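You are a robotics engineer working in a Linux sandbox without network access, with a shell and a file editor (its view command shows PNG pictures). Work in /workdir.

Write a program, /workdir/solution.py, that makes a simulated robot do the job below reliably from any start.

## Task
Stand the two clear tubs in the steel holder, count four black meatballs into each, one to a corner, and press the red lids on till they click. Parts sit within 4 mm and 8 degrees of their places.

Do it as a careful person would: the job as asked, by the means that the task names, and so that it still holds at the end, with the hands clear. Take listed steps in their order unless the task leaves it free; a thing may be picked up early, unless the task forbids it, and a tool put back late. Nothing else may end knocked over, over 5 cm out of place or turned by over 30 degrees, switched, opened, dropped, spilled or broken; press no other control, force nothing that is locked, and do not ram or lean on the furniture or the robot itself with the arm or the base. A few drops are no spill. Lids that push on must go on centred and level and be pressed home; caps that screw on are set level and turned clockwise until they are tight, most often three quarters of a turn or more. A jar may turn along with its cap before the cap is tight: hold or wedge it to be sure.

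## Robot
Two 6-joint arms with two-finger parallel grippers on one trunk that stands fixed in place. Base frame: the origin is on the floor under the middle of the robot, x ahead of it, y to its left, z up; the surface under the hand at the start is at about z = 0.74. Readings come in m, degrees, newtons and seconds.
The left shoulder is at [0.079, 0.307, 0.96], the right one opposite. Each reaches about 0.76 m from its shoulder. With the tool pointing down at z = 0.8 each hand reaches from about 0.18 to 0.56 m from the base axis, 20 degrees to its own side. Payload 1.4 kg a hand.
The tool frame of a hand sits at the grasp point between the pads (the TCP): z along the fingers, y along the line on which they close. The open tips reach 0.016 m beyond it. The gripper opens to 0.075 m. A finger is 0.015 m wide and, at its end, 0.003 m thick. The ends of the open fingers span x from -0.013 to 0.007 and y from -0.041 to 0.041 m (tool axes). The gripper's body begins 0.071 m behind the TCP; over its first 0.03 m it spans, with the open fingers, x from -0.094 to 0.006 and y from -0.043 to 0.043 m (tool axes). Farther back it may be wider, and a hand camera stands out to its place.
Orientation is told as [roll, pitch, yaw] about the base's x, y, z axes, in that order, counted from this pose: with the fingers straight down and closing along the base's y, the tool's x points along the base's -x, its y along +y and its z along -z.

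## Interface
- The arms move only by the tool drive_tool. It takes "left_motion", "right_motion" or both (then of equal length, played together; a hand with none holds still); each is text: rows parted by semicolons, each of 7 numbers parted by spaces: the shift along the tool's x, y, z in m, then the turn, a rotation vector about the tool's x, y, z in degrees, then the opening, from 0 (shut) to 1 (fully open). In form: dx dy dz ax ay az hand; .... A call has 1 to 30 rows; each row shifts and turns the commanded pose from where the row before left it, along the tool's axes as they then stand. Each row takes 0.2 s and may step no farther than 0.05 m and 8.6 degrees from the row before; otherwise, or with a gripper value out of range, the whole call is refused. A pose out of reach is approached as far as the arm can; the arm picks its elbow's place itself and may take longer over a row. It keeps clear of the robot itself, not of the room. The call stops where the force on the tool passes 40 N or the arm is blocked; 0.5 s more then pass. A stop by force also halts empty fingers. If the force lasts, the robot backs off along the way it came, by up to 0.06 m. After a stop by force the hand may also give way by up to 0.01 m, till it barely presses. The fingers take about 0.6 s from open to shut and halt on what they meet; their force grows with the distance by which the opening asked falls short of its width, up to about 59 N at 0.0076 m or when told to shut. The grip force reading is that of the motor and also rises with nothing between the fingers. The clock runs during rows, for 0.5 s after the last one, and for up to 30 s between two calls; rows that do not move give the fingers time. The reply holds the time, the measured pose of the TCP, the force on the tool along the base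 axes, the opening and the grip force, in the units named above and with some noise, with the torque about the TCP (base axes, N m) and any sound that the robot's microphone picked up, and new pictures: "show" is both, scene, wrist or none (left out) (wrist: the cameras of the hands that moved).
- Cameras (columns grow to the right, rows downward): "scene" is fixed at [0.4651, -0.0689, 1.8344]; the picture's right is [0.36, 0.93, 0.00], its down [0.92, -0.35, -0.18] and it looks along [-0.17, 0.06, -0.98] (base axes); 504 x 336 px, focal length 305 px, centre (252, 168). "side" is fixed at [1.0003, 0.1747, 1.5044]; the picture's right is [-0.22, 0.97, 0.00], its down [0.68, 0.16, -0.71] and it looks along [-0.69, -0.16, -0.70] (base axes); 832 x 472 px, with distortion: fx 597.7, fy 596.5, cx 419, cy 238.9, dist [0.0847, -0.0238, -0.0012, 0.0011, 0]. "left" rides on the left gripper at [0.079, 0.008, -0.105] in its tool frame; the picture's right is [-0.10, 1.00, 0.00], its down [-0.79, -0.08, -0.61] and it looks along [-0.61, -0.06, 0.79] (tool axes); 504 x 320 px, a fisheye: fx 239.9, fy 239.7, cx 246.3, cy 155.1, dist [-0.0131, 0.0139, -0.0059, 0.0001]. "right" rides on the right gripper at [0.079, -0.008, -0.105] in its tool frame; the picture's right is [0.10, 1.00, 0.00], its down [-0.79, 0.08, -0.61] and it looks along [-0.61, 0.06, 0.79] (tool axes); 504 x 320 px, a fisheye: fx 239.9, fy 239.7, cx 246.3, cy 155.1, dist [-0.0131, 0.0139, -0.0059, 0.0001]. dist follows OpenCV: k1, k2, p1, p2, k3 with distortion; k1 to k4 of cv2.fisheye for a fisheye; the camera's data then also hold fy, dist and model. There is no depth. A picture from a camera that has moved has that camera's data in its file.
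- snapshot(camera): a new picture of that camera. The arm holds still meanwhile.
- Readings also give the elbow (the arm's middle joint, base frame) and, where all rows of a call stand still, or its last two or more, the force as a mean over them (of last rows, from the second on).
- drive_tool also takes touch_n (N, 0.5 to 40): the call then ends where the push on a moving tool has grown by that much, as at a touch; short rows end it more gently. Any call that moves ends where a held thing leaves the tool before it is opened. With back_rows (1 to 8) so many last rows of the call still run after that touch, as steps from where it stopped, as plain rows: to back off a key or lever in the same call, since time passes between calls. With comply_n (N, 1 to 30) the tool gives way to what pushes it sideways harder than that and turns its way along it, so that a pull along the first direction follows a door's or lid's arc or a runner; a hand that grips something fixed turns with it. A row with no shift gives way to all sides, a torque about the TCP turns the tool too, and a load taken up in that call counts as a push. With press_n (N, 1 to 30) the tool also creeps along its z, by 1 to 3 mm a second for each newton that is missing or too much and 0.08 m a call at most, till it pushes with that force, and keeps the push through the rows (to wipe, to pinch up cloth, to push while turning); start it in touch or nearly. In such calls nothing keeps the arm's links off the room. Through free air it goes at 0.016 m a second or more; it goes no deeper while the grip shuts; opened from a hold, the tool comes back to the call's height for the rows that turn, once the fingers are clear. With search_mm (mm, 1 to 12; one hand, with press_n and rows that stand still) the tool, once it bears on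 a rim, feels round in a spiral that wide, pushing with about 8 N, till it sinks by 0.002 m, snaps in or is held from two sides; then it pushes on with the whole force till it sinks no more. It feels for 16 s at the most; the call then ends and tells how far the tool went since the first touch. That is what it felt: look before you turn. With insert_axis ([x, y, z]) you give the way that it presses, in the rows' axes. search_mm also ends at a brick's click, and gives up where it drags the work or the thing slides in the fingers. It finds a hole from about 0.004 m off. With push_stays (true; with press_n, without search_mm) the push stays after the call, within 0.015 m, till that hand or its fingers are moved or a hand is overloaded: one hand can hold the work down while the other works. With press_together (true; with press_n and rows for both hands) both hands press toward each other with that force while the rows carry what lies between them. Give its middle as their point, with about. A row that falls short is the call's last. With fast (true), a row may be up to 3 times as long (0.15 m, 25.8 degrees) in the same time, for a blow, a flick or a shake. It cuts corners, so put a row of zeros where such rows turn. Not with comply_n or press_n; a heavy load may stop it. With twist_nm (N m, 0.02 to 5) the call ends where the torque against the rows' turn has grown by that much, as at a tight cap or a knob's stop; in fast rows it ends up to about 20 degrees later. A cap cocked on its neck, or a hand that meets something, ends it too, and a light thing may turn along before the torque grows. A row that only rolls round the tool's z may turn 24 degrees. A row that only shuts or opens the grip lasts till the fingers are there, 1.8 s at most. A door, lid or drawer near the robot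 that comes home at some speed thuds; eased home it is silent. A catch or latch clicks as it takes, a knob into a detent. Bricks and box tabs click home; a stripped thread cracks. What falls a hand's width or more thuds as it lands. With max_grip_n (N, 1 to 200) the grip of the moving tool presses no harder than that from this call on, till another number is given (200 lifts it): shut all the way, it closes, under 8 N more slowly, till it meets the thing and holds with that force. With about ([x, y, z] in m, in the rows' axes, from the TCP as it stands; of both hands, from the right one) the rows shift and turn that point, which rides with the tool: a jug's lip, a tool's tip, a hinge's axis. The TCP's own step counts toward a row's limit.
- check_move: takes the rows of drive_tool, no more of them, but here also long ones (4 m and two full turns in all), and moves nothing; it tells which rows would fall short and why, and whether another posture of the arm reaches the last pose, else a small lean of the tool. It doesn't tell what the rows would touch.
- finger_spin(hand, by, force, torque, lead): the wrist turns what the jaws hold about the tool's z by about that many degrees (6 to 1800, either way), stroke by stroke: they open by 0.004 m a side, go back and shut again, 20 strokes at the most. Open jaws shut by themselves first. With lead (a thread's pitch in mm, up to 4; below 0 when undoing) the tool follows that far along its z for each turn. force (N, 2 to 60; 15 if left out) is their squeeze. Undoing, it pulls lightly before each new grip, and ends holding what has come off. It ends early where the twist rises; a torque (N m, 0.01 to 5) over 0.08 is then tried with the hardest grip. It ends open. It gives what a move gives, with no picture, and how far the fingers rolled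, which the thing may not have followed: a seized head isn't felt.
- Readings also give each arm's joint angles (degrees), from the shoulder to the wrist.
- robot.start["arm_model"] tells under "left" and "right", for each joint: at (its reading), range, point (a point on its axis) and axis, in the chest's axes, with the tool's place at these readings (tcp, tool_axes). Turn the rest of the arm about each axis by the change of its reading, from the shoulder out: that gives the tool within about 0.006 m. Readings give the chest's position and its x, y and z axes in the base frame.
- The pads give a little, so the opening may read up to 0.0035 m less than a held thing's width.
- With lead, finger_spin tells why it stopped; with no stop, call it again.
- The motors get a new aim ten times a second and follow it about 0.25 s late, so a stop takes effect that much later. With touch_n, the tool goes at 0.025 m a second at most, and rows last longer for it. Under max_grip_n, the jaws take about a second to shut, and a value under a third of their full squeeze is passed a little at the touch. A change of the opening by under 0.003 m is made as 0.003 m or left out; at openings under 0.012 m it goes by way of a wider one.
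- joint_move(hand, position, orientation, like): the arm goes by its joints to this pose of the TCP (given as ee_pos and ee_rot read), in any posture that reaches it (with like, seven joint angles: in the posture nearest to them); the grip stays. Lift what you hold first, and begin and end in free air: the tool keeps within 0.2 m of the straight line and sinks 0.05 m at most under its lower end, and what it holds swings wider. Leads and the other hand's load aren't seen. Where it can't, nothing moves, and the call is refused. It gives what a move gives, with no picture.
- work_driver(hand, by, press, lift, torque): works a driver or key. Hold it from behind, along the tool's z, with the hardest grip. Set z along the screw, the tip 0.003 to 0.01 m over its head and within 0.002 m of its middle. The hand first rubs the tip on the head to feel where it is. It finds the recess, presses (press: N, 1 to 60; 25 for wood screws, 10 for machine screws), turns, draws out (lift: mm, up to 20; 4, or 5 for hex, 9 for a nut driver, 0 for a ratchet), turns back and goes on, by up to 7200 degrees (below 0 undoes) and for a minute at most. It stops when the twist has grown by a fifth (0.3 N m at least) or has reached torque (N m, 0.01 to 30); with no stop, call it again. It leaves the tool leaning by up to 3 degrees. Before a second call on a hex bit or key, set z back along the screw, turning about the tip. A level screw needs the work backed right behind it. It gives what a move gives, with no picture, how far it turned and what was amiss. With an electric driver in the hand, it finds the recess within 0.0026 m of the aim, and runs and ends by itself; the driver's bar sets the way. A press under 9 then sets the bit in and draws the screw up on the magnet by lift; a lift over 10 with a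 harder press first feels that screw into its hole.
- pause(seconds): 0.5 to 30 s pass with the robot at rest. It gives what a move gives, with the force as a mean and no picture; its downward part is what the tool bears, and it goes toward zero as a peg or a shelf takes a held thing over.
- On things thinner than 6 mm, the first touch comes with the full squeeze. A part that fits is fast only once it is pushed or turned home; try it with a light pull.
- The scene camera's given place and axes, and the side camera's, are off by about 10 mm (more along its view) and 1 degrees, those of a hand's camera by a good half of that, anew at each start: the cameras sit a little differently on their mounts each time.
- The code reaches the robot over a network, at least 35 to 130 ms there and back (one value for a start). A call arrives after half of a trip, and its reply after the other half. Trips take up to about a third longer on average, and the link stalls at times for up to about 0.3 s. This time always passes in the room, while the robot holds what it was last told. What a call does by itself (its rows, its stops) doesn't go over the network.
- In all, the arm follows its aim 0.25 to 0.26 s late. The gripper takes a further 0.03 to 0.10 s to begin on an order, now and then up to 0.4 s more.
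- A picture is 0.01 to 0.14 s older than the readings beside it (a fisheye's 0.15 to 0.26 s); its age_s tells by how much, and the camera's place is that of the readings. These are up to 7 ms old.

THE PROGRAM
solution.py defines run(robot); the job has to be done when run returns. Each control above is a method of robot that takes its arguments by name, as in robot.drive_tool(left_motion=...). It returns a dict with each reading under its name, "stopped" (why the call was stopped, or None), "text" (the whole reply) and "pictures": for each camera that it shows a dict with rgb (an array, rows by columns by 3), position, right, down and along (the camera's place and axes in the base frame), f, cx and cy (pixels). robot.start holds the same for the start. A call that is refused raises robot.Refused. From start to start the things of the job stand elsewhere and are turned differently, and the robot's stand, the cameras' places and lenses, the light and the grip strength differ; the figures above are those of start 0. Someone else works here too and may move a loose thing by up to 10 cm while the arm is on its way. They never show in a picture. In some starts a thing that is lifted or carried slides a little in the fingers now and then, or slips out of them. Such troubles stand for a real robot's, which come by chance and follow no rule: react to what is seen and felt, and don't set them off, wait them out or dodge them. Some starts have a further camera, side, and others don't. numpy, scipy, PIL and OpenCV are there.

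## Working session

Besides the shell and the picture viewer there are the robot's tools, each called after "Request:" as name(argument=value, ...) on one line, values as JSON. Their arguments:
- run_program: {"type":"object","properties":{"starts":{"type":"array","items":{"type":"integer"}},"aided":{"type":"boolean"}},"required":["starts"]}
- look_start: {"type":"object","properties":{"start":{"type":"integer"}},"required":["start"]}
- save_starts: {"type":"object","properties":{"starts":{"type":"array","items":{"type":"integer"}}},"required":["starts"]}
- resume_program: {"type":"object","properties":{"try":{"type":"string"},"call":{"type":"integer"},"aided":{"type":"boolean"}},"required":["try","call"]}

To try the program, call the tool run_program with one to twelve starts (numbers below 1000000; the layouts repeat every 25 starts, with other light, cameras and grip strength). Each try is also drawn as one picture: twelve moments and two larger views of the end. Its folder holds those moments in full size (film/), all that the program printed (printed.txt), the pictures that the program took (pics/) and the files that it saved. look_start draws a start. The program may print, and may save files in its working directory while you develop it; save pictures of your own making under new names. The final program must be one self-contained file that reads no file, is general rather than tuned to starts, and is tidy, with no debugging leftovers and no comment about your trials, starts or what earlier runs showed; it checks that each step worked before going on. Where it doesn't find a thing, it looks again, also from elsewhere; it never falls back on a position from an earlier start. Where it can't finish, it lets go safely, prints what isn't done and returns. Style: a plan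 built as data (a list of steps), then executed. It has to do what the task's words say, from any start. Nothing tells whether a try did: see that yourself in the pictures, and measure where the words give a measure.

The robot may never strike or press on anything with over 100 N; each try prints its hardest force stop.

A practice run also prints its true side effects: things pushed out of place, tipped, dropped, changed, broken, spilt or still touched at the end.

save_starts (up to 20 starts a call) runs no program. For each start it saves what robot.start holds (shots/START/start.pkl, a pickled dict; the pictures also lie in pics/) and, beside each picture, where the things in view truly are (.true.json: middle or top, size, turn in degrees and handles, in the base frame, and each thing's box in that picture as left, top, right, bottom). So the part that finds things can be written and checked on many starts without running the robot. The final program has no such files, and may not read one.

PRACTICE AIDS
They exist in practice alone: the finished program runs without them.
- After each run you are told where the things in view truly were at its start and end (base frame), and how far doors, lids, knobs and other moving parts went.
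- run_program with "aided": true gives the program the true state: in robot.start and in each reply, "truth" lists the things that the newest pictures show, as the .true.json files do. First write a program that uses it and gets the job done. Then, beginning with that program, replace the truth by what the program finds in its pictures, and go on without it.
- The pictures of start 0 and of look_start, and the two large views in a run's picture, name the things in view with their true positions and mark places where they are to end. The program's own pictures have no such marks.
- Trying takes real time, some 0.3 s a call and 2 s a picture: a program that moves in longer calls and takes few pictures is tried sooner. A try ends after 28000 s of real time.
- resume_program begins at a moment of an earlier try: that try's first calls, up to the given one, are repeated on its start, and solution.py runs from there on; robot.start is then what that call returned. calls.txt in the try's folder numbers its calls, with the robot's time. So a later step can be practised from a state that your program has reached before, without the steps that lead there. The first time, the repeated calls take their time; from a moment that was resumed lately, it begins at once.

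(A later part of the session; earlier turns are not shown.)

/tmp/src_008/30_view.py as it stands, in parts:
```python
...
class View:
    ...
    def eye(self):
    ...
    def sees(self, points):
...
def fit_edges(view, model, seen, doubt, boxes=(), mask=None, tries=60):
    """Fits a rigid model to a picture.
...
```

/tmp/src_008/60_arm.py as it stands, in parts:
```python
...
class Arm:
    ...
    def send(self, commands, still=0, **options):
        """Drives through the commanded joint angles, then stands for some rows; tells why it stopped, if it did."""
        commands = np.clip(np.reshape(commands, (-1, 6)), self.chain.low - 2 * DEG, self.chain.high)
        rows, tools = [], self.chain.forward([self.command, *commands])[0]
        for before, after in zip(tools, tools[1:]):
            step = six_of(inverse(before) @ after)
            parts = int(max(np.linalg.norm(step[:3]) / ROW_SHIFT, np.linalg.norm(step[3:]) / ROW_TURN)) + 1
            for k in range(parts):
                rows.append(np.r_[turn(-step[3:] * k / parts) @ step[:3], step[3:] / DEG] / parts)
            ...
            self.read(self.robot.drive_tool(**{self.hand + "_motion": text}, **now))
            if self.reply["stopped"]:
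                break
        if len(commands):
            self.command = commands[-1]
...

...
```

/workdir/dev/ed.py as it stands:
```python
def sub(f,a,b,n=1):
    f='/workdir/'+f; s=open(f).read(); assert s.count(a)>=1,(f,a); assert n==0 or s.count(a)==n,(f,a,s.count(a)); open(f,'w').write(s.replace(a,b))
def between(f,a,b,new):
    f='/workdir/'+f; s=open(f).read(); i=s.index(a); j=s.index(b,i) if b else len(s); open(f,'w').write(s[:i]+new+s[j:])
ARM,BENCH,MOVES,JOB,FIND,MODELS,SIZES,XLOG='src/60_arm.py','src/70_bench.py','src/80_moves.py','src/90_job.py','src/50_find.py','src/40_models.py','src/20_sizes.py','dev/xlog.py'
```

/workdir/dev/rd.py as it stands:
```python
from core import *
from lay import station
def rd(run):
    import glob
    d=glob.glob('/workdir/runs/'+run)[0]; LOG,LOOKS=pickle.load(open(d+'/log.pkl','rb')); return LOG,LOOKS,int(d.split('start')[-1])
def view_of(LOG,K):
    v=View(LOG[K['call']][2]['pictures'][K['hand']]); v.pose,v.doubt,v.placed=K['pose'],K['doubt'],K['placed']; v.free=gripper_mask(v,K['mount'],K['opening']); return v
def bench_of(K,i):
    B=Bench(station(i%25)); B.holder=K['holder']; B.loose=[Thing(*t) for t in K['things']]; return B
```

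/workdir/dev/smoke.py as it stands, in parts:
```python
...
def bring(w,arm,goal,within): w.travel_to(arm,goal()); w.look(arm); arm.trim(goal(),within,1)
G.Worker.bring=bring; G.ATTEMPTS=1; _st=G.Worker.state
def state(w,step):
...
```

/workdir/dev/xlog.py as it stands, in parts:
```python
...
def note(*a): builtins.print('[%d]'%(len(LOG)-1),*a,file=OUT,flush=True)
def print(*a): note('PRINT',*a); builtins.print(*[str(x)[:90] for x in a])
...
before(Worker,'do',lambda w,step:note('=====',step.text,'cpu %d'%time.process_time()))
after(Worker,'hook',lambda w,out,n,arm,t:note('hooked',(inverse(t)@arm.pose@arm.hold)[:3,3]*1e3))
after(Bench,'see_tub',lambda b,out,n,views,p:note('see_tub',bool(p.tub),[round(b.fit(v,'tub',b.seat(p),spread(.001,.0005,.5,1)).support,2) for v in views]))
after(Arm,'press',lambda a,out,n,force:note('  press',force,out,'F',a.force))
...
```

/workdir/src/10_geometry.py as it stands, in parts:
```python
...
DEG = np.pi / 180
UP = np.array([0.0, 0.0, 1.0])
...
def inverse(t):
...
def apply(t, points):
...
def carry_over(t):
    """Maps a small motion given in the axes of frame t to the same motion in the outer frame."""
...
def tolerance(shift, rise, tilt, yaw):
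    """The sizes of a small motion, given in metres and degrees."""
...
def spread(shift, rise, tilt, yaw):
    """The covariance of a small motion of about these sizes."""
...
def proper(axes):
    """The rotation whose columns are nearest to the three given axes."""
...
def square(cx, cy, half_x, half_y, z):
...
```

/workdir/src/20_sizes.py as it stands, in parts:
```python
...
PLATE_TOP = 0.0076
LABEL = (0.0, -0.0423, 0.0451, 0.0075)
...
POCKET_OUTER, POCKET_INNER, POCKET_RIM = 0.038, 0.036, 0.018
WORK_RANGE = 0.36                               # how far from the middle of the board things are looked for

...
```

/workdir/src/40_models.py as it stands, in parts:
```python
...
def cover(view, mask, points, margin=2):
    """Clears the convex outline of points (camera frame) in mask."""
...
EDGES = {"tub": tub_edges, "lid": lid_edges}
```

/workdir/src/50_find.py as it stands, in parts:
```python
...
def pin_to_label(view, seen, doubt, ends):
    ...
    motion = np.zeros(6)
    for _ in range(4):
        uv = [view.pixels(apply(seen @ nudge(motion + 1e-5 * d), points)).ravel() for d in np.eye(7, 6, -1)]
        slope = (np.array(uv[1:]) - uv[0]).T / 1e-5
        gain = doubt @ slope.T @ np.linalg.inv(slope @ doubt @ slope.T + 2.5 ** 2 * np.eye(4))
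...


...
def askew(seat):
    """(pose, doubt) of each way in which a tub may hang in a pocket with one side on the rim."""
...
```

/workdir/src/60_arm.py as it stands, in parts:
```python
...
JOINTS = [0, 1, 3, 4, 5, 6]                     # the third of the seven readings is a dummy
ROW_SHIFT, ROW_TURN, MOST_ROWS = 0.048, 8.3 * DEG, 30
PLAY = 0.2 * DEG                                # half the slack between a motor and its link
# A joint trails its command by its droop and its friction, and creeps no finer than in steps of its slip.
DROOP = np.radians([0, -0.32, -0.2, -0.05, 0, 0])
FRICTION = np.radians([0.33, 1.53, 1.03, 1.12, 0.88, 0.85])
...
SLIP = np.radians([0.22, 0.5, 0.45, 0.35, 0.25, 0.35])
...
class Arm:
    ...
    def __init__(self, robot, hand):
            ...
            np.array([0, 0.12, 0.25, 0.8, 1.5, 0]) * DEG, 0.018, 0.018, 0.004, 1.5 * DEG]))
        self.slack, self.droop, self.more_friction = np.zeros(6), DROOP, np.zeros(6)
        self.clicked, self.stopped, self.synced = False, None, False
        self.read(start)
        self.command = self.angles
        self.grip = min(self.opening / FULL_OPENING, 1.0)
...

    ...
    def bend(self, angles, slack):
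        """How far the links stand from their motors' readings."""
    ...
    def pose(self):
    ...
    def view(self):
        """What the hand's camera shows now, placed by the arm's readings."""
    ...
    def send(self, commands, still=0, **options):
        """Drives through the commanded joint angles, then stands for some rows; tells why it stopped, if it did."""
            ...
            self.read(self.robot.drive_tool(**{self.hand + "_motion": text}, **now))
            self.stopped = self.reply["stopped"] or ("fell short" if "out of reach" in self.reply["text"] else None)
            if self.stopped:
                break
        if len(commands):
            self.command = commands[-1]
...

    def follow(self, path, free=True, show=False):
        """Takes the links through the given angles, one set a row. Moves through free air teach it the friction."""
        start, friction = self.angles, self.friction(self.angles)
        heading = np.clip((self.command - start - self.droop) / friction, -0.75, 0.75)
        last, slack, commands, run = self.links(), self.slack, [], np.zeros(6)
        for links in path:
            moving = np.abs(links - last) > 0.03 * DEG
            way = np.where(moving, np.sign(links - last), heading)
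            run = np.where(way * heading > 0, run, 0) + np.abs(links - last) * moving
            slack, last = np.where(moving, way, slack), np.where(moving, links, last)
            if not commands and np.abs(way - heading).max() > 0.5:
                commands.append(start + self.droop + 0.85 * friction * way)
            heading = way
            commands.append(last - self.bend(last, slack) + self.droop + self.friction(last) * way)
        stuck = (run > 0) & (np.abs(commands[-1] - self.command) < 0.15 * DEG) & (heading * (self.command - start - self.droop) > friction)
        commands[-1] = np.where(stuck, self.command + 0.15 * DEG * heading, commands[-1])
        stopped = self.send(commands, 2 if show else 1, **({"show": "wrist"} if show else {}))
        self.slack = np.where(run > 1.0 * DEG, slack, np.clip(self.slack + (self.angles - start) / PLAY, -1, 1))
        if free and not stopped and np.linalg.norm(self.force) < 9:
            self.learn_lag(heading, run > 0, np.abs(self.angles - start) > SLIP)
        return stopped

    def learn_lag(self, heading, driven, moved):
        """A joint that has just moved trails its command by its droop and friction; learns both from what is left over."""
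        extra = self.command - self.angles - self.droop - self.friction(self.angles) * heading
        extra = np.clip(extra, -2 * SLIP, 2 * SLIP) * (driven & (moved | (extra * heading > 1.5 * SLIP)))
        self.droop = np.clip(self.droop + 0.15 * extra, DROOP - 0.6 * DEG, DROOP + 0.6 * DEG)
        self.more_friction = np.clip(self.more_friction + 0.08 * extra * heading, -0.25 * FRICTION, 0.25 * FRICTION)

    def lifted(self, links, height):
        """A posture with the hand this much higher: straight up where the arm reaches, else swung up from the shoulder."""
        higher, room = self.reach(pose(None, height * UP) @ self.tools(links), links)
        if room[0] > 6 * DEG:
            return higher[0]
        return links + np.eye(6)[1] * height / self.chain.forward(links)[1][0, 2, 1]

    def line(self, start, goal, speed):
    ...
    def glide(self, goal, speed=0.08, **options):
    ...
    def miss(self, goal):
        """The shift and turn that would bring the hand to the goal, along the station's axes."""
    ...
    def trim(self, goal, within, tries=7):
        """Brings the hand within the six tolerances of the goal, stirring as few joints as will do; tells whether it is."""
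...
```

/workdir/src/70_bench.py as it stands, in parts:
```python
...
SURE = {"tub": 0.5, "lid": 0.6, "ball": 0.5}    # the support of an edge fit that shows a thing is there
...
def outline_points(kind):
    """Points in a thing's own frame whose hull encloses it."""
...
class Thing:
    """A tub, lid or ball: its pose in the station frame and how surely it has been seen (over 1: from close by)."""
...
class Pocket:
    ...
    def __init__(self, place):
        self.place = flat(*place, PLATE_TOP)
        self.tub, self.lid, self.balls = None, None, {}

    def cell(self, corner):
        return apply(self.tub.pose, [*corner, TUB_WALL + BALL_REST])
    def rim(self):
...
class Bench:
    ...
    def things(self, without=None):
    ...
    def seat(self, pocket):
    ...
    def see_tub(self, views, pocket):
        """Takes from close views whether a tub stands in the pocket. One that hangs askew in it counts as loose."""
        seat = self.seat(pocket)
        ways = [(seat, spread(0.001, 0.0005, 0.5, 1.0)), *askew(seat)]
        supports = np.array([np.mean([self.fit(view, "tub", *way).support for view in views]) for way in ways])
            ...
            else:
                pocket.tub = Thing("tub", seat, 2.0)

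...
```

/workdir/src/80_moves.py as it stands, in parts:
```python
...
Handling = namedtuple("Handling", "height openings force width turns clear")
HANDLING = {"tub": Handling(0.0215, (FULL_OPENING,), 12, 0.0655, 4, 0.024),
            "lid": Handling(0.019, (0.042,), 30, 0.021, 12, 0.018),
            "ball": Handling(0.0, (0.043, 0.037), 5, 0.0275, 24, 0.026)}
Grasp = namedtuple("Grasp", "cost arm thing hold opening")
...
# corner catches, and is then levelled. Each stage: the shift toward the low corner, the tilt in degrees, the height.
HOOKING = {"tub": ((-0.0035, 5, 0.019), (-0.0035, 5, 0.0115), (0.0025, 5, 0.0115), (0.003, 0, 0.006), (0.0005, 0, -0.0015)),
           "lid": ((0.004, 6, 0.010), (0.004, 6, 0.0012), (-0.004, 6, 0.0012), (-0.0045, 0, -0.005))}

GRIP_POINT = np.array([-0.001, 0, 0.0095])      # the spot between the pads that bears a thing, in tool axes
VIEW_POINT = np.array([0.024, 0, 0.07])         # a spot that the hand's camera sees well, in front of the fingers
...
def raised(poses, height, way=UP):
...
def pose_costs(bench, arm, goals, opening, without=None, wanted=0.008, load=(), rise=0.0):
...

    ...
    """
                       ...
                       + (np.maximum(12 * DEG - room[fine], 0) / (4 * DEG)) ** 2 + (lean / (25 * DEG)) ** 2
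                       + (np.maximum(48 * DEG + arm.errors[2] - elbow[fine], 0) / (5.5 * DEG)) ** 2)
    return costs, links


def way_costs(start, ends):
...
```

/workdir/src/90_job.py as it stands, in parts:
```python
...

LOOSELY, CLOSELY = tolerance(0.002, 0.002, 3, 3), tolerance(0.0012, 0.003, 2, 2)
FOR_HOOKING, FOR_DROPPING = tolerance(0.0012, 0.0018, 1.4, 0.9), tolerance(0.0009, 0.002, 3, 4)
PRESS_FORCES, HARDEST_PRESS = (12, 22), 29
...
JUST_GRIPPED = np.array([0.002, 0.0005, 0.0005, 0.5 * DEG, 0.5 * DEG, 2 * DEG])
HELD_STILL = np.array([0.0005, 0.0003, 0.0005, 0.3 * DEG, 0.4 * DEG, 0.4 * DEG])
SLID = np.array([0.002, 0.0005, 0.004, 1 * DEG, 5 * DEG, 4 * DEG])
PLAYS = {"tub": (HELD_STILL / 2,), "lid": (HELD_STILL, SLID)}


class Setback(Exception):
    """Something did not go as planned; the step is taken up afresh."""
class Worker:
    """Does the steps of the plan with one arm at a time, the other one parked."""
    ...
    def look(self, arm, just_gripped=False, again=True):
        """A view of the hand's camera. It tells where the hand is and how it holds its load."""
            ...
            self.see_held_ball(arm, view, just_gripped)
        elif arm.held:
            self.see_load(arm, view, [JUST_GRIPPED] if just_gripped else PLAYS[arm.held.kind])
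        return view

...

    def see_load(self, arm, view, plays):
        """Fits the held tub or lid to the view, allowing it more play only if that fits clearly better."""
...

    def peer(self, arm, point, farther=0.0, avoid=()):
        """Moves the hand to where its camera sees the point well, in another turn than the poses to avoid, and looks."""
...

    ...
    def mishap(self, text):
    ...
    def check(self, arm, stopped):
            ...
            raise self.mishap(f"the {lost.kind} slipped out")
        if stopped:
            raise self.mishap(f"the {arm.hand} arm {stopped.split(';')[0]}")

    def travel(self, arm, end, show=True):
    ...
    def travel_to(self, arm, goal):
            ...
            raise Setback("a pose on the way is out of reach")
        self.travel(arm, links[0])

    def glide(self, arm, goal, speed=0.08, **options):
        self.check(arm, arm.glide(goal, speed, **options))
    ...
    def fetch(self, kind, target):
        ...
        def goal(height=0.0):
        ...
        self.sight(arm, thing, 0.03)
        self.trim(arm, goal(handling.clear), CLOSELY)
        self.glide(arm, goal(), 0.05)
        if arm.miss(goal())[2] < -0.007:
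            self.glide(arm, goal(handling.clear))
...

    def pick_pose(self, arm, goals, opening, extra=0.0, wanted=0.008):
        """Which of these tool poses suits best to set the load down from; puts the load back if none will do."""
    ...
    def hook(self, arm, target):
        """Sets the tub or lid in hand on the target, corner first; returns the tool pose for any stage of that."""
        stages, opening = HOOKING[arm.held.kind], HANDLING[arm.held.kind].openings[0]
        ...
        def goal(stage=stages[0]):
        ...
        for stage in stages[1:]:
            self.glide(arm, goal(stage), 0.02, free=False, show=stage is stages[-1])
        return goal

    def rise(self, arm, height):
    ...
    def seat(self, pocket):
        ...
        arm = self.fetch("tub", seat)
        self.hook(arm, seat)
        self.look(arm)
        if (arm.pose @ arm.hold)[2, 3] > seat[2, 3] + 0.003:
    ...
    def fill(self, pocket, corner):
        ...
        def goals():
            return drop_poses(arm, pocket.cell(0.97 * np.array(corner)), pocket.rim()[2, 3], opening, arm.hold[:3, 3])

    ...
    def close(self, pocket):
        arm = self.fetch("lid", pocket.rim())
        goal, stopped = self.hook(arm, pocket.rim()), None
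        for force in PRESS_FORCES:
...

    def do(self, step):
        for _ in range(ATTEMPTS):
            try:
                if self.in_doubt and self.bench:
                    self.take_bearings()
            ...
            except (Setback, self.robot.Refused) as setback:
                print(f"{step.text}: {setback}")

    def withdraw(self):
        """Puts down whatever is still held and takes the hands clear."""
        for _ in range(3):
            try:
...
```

```bash
cd /workdir/dev; cat > /tmp/e2.py <<'EOF'
from ed import *
between(ARM,"    def follow(self","    def lifted(self",'''    def follow(self, path, free=True, show=False):
        """Takes the links through the given angles, one set a row.

        A move through free air ends with the strain taken off the joints, which would else creep on.
        """
        start, friction = self.angles, self.friction(self.angles)
        heading = np.clip((self.command - start - self.droop) / friction, -0.75, 0.75)
        last, slack, commands, run = self.links(), self.slack, [], np.zeros(6)
        for links in path:
            moving = np.abs(links - last) > 0.03 * DEG
            way = np.where(moving, np.sign(links - last), heading)
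            run = np.where(way * heading > 0, run, 0) + np.abs(links - last) * moving
            slack, last = np.where(moving, way, slack), np.where(moving, links, last)
            if not commands and np.abs(way - heading).max() > 0.5:
                commands.append(start + self.droop + 0.85 * friction * way)
            heading, rest = way, last - self.bend(last, slack) + self.droop
            commands.append(rest + self.friction(last) * way)
        extra = self.stubborn * (self.stubborn * heading > 0) * (run > 0)
        aim = commands.pop() + extra
        stopped = self.send(commands + [aim] * 3 + [aim, rest] * free, **({"show": "wrist"} if show else {}))
        gone = self.angles - start
        self.slack = np.where(run > 1.0 * DEG, slack, np.clip(self.slack + gone / PLAY, -1, 1))
        stuck = free * (np.abs(gone) < 0.1 * DEG) * (run < 1.5 * DEG)
        self.stubborn = np.where(run > 0, stuck * np.clip(extra + 0.6 * SLIP * heading, -3 * SLIP, 3 * SLIP), self.stubborn)
        if free and not stopped and np.linalg.norm(self.force) < 9:
            self.learn_lag(aim, heading, run > 0, np.abs(gone) > SLIP)
        return stopped

    def learn_lag(self, aim, heading, driven, moved):
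        """A joint that has just moved trails its aim by its droop and friction; learns both from what is left over."""
        extra = aim - self.angles - self.droop - self.friction(self.angles) * heading
        extra = np.clip(extra, -2 * SLIP, 2 * SLIP) * (driven & (moved | (extra * heading > 1.5 * SLIP)))
        self.droop = np.clip(self.droop + 0.15 * extra, DROOP - 0.6 * DEG, DROOP + 0.6 * DEG)
        self.more_friction = np.clip(self.more_friction + 0.08 * extra * heading, -0.25 * FRICTION, 0.25 * FRICTION)

''')
sub(ARM,"        self.slack, self.droop, self.more_friction = np.zeros(6), DROOP, np.zeros(6)\n",
"""        self.slack, self.droop, self.more_friction = np.zeros(6), DROOP, np.zeros(6)
        self.stubborn = np.zeros(6)             # the further lead for joints that did not stir when last asked to
        self.shunned = []                       # postures in which the present step has gone wrong
""")
sub(ARM,'''("fell short" if''','''(FELL_SHORT if''')
sub(ARM,"ROW_SHIFT, ROW_TURN, MOST_ROWS = 0.048, 8.3 * DEG, 30\n","ROW_SHIFT, ROW_TURN, MOST_ROWS = 0.048, 8.3 * DEG, 30\nFELL_SHORT = \"fell short\"\n")
sub(ARM,'''            if self.stopped:
                break
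''','''            if self.reply["stopped"]:
                break
''')
sub(ARM,'''self.reply["stopped"] or (FELL_SHORT if "out of reach" in self.reply["text"] else None)''','''self.reply["stopped"] or (FELL_SHORT if "out of reach" in self.reply["text"] else first and self.stopped)''')
between(MOVES,'HOOKING = {','GRIP_POINT =','''HOOKING = {"tub": ((-0.004, 7, 0.021), (-0.004, 7, 0.013), (0.006, 7, 0.013), (0.006, 5, 0.004), (0.004, 0, -0.001)),
           "lid": ((0.0045, 8, 0.013), (0.0045, 8, 0.003), (-0.007, 8, 0.003), (-0.008, 0, -0.005))}

''')
sub(MOVES,'Handling(0.0, (0.043','Handling(0.0015, (0.043')
sub(MOVES,'''- elbow[fine], 0) / (5.5 * DEG)) ** 2)
''','''- elbow[fine], 0) / (5.5 * DEG)) ** 2)
        for shunned in arm.shunned:
            costs += 5 * np.exp(-np.sum(((links - shunned) / (14 * DEG)) ** 2, axis=1))
''')
sub(SIZES,"WORK_RANGE =","POCKET_PLAY = 0.0013                            # how far a tub can stand from its pocket's middle\nWORK_RANGE =")
sub(BENCH,"        self.tub, self.lid, self.balls = None, None, {}\n","        self.tub, self.lid, self.balls = None, None, {}\n        self.nest = np.zeros(3)                 # the corner that the tub has been drawn into\n")
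sub(BENCH,'''        seat = self.seat(pocket)
        ways = [(seat, spread(0.001, 0.0005, 0.5, 1.0)), *askew(seat)]''','''        seat = self.seat(pocket)
        ways = [(seat @ pose(None, POCKET_PLAY * pocket.nest), spread(0.001, 0.0005, 0.5, 1.0)), *askew(seat)]''')
sub(BENCH,'''Thing("tub", seat, 2.0)''','''Thing("tub", ways[0][0], 2.0)''')
sub(JOB,'''PLAYS = {"tub": (HELD_STILL / 2,), "lid": (HELD_STILL, SLID)}\n''','')
sub(JOB,"tolerance(0.0009, 0.002, 3, 4)","tolerance(0.0007, 0.0018, 3, 4)")
sub(JOB,'''        elif arm.held:
            self.see_load(arm, view, [JUST_GRIPPED] if just_gripped else PLAYS[arm.held.kind])
''','''        elif arm.held and just_gripped:
            self.see_load(arm, view, JUST_GRIPPED)
        elif arm.held and arm.held.kind == "lid":
            self.see_load(arm, view, SLID, self.fit_load(arm, view, HELD_STILL).support + 0.15)
''')
between(JOB,"    def see_load(self","    def peer(self",'''    def fit_load(self, arm, view, play):
        """The fit of the held tub or lid to the view, given this much play. Other red things are blanked out."""
        kind, up, mask = arm.held.kind, arm.pose[2, :3], view.free.copy()
        if kind == "lid":
            reds = [apply(thing.pose, outline_points(kind)) for thing in self.bench.things() if thing.kind == kind]
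            for points in [apply(self.bench.holder, square(*LABEL, PLATE_TOP)), *reds]:
                if view.sees(points).any():
                    cover(view, mask, apply(inverse(view.pose), points))
        level = pose(proper([np.cross([0, 1, 0], up), [0, 1, 0], up]), apply(arm.hold, HANDLING[kind].height * UP))
        to_thing = carry_over(inverse(arm.hold) @ level)
        return fit_edges(view, EDGES[kind], inverse(arm.mount) @ arm.hold, to_thing @ np.diag(play ** 2) @ to_thing.T, mask=mask, tries=30)

    def see_load(self, arm, view, play, needed=0.0):
        fit = self.fit_load(arm, view, play)
        if fit.count >= 4 and fit.support > max(needed, SURE[arm.held.kind] - 0.05):
            arm.hold = arm.mount @ fit.pose

''')
sub(JOB,'''        if stopped:
            raise self.mishap(f"the {arm.hand} arm {stopped.split(';')[0]}")
''','''        if stopped and stopped != FELL_SHORT:
            raise self.mishap(f"the {arm.hand} arm {stopped.split(';')[0]}")

    def expect(self, arm, goal, within):
        if np.abs(arm.miss(goal) / within).max() > 1:
            raise Setback(f"the {arm.hand} hand does not get to its place")
''')
sub(JOB,'''        self.travel(arm, links[0])
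''','''        self.travel(arm, links[0])
        self.expect(arm, goal, ROUGHLY)
''')
sub(JOB,"LOOSELY, CLOSELY = tolerance(0.002, 0.002, 3, 3), ","ROUGHLY, LOOSELY, CLOSELY = tolerance(0.035, 0.035, 15, 15), tolerance(0.002, 0.002, 3, 3), ")
sub(JOB,'''        self.trim(arm, goal(handling.clear), CLOSELY)
''','''        self.trim(arm, goal(handling.clear), CLOSELY)
        self.expect(arm, goal(handling.clear), 3 * CLOSELY)
''')
between(JOB,'''        for _ in range(4):
            self.look(arm)
            near =''',"    def pick_pose(",'''        for left in range(4, -1, -1):
            self.look(arm)
            near = np.abs(arm.miss(goal()) / within).max() < 2.5
            if self.trim(arm, goal(), within, 6):
                if near:
                    return
            elif left:
                self.rise(arm, 0.008)
                self.glide(arm, goal(), 0.04, show=True)
        self.expect(arm, goal(), 2 * within)

''')
sub(JOB,'''corner first; returns the tool pose for any stage of that."""''','''corner first; returns that corner and the tool pose for any stage."""''')
sub(JOB,'''show=stage is stages[-1])
        return goal
''','''show=stage is stages[-1])
        return option[1], goal
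''')
sub(JOB,"        self.hook(arm, seat)\n","        pocket.nest = self.hook(arm, seat)[0]\n")
sub(JOB,"goal, stopped = self.hook(arm, pocket.rim()), None","goal, stopped = self.hook(arm, pocket.rim())[1], None")
sub(JOB,"0.97 * np.array(corner)","0.96 * np.array(corner)")
sub(JOB,'''    def do(self, step):
''','''    def do(self, step):
        for arm in self.arms:
            arm.shunned = []
''')
sub(JOB,'''                print(f"{step.text}: {setback}")

    def withdraw''','''                print(f"{step.text}: {setback}")
                if self.active:
                    self.active.shunned.append(self.active.links())

    def withdraw''')
sub(XLOG,"""note('hooked',(inverse(t)@arm.pose@arm.hold)[:3,3]*1e3)""","""note('hooked',out[0][:2],(inverse(t)@arm.pose@arm.hold)[:3,3]*1e3)""")
sub(XLOG,"[round(b.fit(v,'tub',b.seat(p),spread(.001,.0005,.5,1)).support,2) for v in views]","np.array([100*b.fit(v,'tub',b.seat(p),spread(.001,.0005,.5,1)).support for v in views])")
EOF
PYTHONPATH=. python /tmp/e2.py; cd /workdir; sed -i 's/^G.Worker.bring=bring;/G.Worker.bring=bring; G.Worker.expect=lambda *a:None;/' dev/smoke.py; dev/mk dev/xlog.py; OMP_NUM_THREADS=1 timeout 550 python dev/smoke.py '008*' 200 2>&1 | tail -20; grep -n "def send" -A24 src/60_arm.py
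```

```text
stand tub 1 in the holder: the tub caught on the holder
not done: put ball 1 into tub 1
not done: press the lid onto tub 1
217:    def send(self, commands, still=0, **options):
218-        """Drives through the commanded joint angles, then stands for some rows; tells why it stopped, if it did."""
219-        commands = np.clip(np.reshape(commands, (-1, 6)), self.chain.low - 2 * DEG, self.chain.high)
220-        rows, tools = [], self.chain.forward([self.command, *commands])[0]
221-        for before, after in zip(tools, tools[1:]):
222-            step = six_of(inverse(before) @ after)
223-            parts = int(max(np.linalg.norm(step[:3]) / ROW_SHIFT, np.linalg.norm(step[3:]) / ROW_TURN)) + 1
224-            for k in range(parts):
225-                rows.append(np.r_[turn(-step[3:] * k / parts) @ step[:3], step[3:] / DEG] / parts)
226-        rows += [np.zeros(6)] * still
227-        for first in range(0, len(rows), MOST_ROWS):
228-            text = "; ".join(" ".join(f"{v:.6f}" for v in (*row, self.grip)) for row in rows[first:first + MOST_ROWS])
229-            now = {key: value for key, value in options.items() if key != "show" or first + MOST_ROWS >= len(rows)}
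230-            self.read(self.robot.drive_tool(**{self.hand + "_motion": text}, **now))
231-            self.stopped = self.reply["stopped"] or (FELL_SHORT if "out of reach" in self.reply["text"] else first and self.stopped)
232-            if self.reply["stopped"]:
233-                break
234-        if len(commands):
235-            self.command = commands[-1]
236-        if self.stopped or "press_n" in options or len(commands) and not self.synced:
237-            self.sync()
238-        return self.stopped
239-
240-    def follow(self, path, free=True, show=False):
241-        """Takes the links through the given angles, one set a row.
```

```bash
cd /workdir/dev; cat > /tmp/e3.py <<'EOF'
from ed import *
sub(ARM,'''            if self.reply["stopped"]:
                break
''','''            if self.stopped:
                break
''')
sub(ARM,"else first and self.stopped)","else None)")
sub(JOB,'''            for points in [apply(self.bench.holder, square(*LABEL, PLATE_TOP)), *reds]:
''','''            label = apply(self.bench.holder, square(*LABEL, PLATE_TOP))
            for points in [np.linspace(label[:2], label[:1:-1], 5).reshape(-1, 3), *reds]:
''')
sub(JOB,"cover(view, mask, apply(inverse(view.pose), points))","cover(view, mask, apply(inverse(view.pose), points), 3)")
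EOF
PYTHONPATH=. python /tmp/e3.py; cd ..; dev/mk dev/xlog.py; cd dev; cat core.py | head -20; cat > t_lidhold.py <<'EOF'
from rd import *
import glob,types
np.set_printoptions(precision=1,suppress=True,linewidth=220)
for d in sorted(glob.glob('/workdir/runs/'+sys.argv[1])):
    LOG,LOOKS,s=rd(d.split('/')[-1]); hold=None; out=[]
    for K in LOOKS:
        if K['held']!='lid': hold=None; continue
        if hold is None: hold=K['hold']
        w=Worker.__new__(Worker); w.bench=bench_of(K,s); arm=types.SimpleNamespace(held=Thing('lid',np.eye(4),1),pose=K['tool'],hold=hold,mount=K['mount'])
        v=view_of(LOG,K); a,b=w.fit_load(arm,v,HELD_STILL),w.fit_load(arm,v,SLID)
        fake=types.SimpleNamespace(**vars(arm)); fake.hold=inverse(K['tool'])@raised(K['tool']@hold,.004)
        c,e=w.fit_load(fake,v,HELD_STILL),w.fit_load(fake,v,SLID)
        out.append('%d:%.2f/%d %.2f | %.2f %.2f %.1f'%(K['call'],a.support,a.count,b.support,c.support,e.support,1e3*np.linalg.norm((K['mount']@e.pose-hold)[:3,3])))
    print(s,*out[:9],sep='; ')
EOF
OMP_NUM_THREADS=1 python t_lidhold.py '014*'
```

```text
import glob as _g, pickle, sys
for _f in sorted(_g.glob('/workdir/src/[0-9]*.py')): exec(compile(open(_f).read(),_f,'exec'))
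import geo, data
from geo import save, load
np.set_printoptions(precision=2,suppress=True,linewidth=200)
U=np.array([1e3,1e3,1e3,57.3,57.3,57.3])
def tool_of(r,h): return geo.tool(r,h)
def overlay(view,edges,seen,s=2,im=None,col=(0,255,0),gamma=1):
    if im is None: im=cv2.resize((255*(view.rgb/255)**gamma).astype(np.uint8),None,fx=s,fy=s,interpolation=cv2.INTER_CUBIC)
    for e in edges:
        uv=view.pixels(apply(seen,np.linspace(e.a,e.b,max(3,int(np.linalg.norm(np.subtract(e.a,e.b))/.006)))))
        for u in np.clip(uv,-50,2000): cv2.circle(im,(int(((u[0]+.5)*s-.5)*16),int(((u[1]+.5)*s-.5)*16)),12,col,-1,cv2.LINE_AA,4)
    return im
def bundle(items,make,par,psig,iters=5,tries=20):
    """items: dict(view,seen,doubt,boxes,mask,...); make(par,item,eye)->edges"""
    par0=par.copy()
    for it in range(iters):
        H=np.diag(1/psig**2); g=(par0-par)/psig**2; sup=[]; rs=[]; G={}
        for I in items:
            v=I['view']; m=I.get('mask',v.free); bx=I['boxes'](par) if 'boxes' in I else ()
102; 195:0.92/26 0.92 | 0.89 0.92 0.4; 197:0.91/23 0.92 | 0.90 0.92 0.5; 198:0.91/23 0.92 | 0.90 0.92 0.6; 209:0.87/23 0.88 | 0.71 0.88 0.7; 211:0.87/19 0.89 | 0.80 0.89 0.8; 212:0.86/20 0.87 | 0.81 0.87 1.3
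103; 180:0.83/24 0.89 | 0.75 0.89 1.0; 182:0.86/20 0.86 | 0.67 0.86 1.5; 183:0.82/21 0.86 | 0.76 0.86 1.6; 194:0.87/19 0.91 | 0.83 0.90 1.0; 196:0.91/13 0.91 | 0.90 0.91 0.6; 197:0.91/13 0.91 | 0.90 0.90 0.4; 207:0.76/13 0.91 | 0.60 0.91 3.6; 208:0.76/13 0.91 | 0.83 0.91 3.5; 213:0.83/13 0.86 | 0.83 0.92 3.3
138; 203:0.92/23 0.92 | 0.23 0.92 0.1; 205:0.90/23 0.90 | 0.88 0.90 0.4; 206:0.88/23 0.88 | 0.87 0.88 0.1; 225:0.92/21 0.92 | 0.86 0.92 0.6; 227:0.92/19 0.92 | 0.85 0.92 0.3; 228:0.92/19 0.92 | 0.85 0.92 0.4
204; 159:0.88/23 0.90 | 0.77 0.90 1.0; 161:0.83/21 0.86 | 0.85 0.85 2.1; 162:0.77/21 0.85 | 0.66 0.85 2.3; 174:0.91/21 0.92 | 0.81 0.92 0.7; 176:0.91/12 0.92 | 0.85 0.92 0.4; 177:0.91/14 0.92 | 0.88 0.92 0.8
205; 209:0.92/25 0.92 | 0.88 0.92 0.4; 211:0.92/25 0.92 | 0.86 0.92 0.4; 212:0.92/25 0.92 | 0.85 0.92 0.4; 229:0.87/20 0.91 | 0.85 0.91 0.8; 231:0.91/15 0.86 | 0.79 0.91 1.0; 232:0.77/16 0.91 | 0.69 0.91 2.3
209; 178:0.84/25 0.84 | 0.83 0.84 0.7; 180:0.90/25 0.92 | 0.91 0.92 1.8; 181:0.91/25 0.92 | 0.91 0.92 1.8; 196:0.88/22 0.90 | 0.80 0.90 0.8; 198:0.86/13 0.89 | 0.84 0.83 2.5; 199:0.85/15 0.86 | 0.78 0.85 1.6
```

```bash
cd /workdir; ls; ls src dev; wc -l src/*; cat dev/mk; cat dev/ed.py
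```

```text
dev
notes.txt
pics
runs
shots
solution.py
src
start0
dev:
arm_err.py
ballf.npy
ballset.py
cache.py
cmdx.py
core.py
creep.py
data.py
drops.py
ed.py
fit0.py
fit_fingers.py
fit_shelf.py
fit_station.py
fit_tub.py
fixed.pkl
fric.py
geo.py
jt.py
jt2.py
jt3.py
jt4.py
lay.py
lidlog.py
lint.py
mk
p4.py
p5.py
poses.py
rd.py
seatset.py
show.py
smoke.py
state.py
t_ball.py
t_ball2.py
t_ball3.py
t_ball4.py
t_find.py
t_lidhold.py
t_plan.py
t_seat.py
t_stock.py
t_tub.py
t_tub2.py
tr.py
tubset.py
v1.py
v2.py
v3.py
v4.py
v5.py
views.pkl
x1.py
x2.py
x3.py
x4.py
x5.py
xhead.py
xlib.py
xlid.py
xlog.py
xresume.py

src:
10_geometry.py
20_sizes.py
30_view.py
40_models.py
50_find.py
60_arm.py
70_bench.py
80_moves.py
90_job.py
    98 src/10_geometry.py
    31 src/20_sizes.py
   224 src/30_view.py
   131 src/40_models.py
   266 src/50_find.py
   353 src/60_arm.py
   223 src/70_bench.py
   154 src/80_moves.py
   491 src/90_job.py
  1971 total
#!/bin/sh
cd /workdir; cat src/[0-9]*.py "$@" > solution.py; python dev/lint.py; python -c "import solution"
def sub(f,a,b,n=1):
    f='/workdir/'+f; s=open(f).read(); assert s.count(a)>=1,(f,a); assert n==0 or s.count(a)==n,(f,a,s.count(a)); open(f,'w').write(s.replace(a,b))
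def between(f,a,b,new):
    f='/workdir/'+f; s=open(f).read(); i=s.index(a); j=s.index(b,i) if b else len(s); open(f,'w').write(s[:i]+new+s[j:])
ARM,BENCH,MOVES,JOB,FIND,MODELS,SIZES,XLOG='src/60_arm.py','src/70_bench.py','src/80_moves.py','src/90_job.py','src/50_find.py','src/40_models.py','src/20_sizes.py','dev/xlog.py'
```

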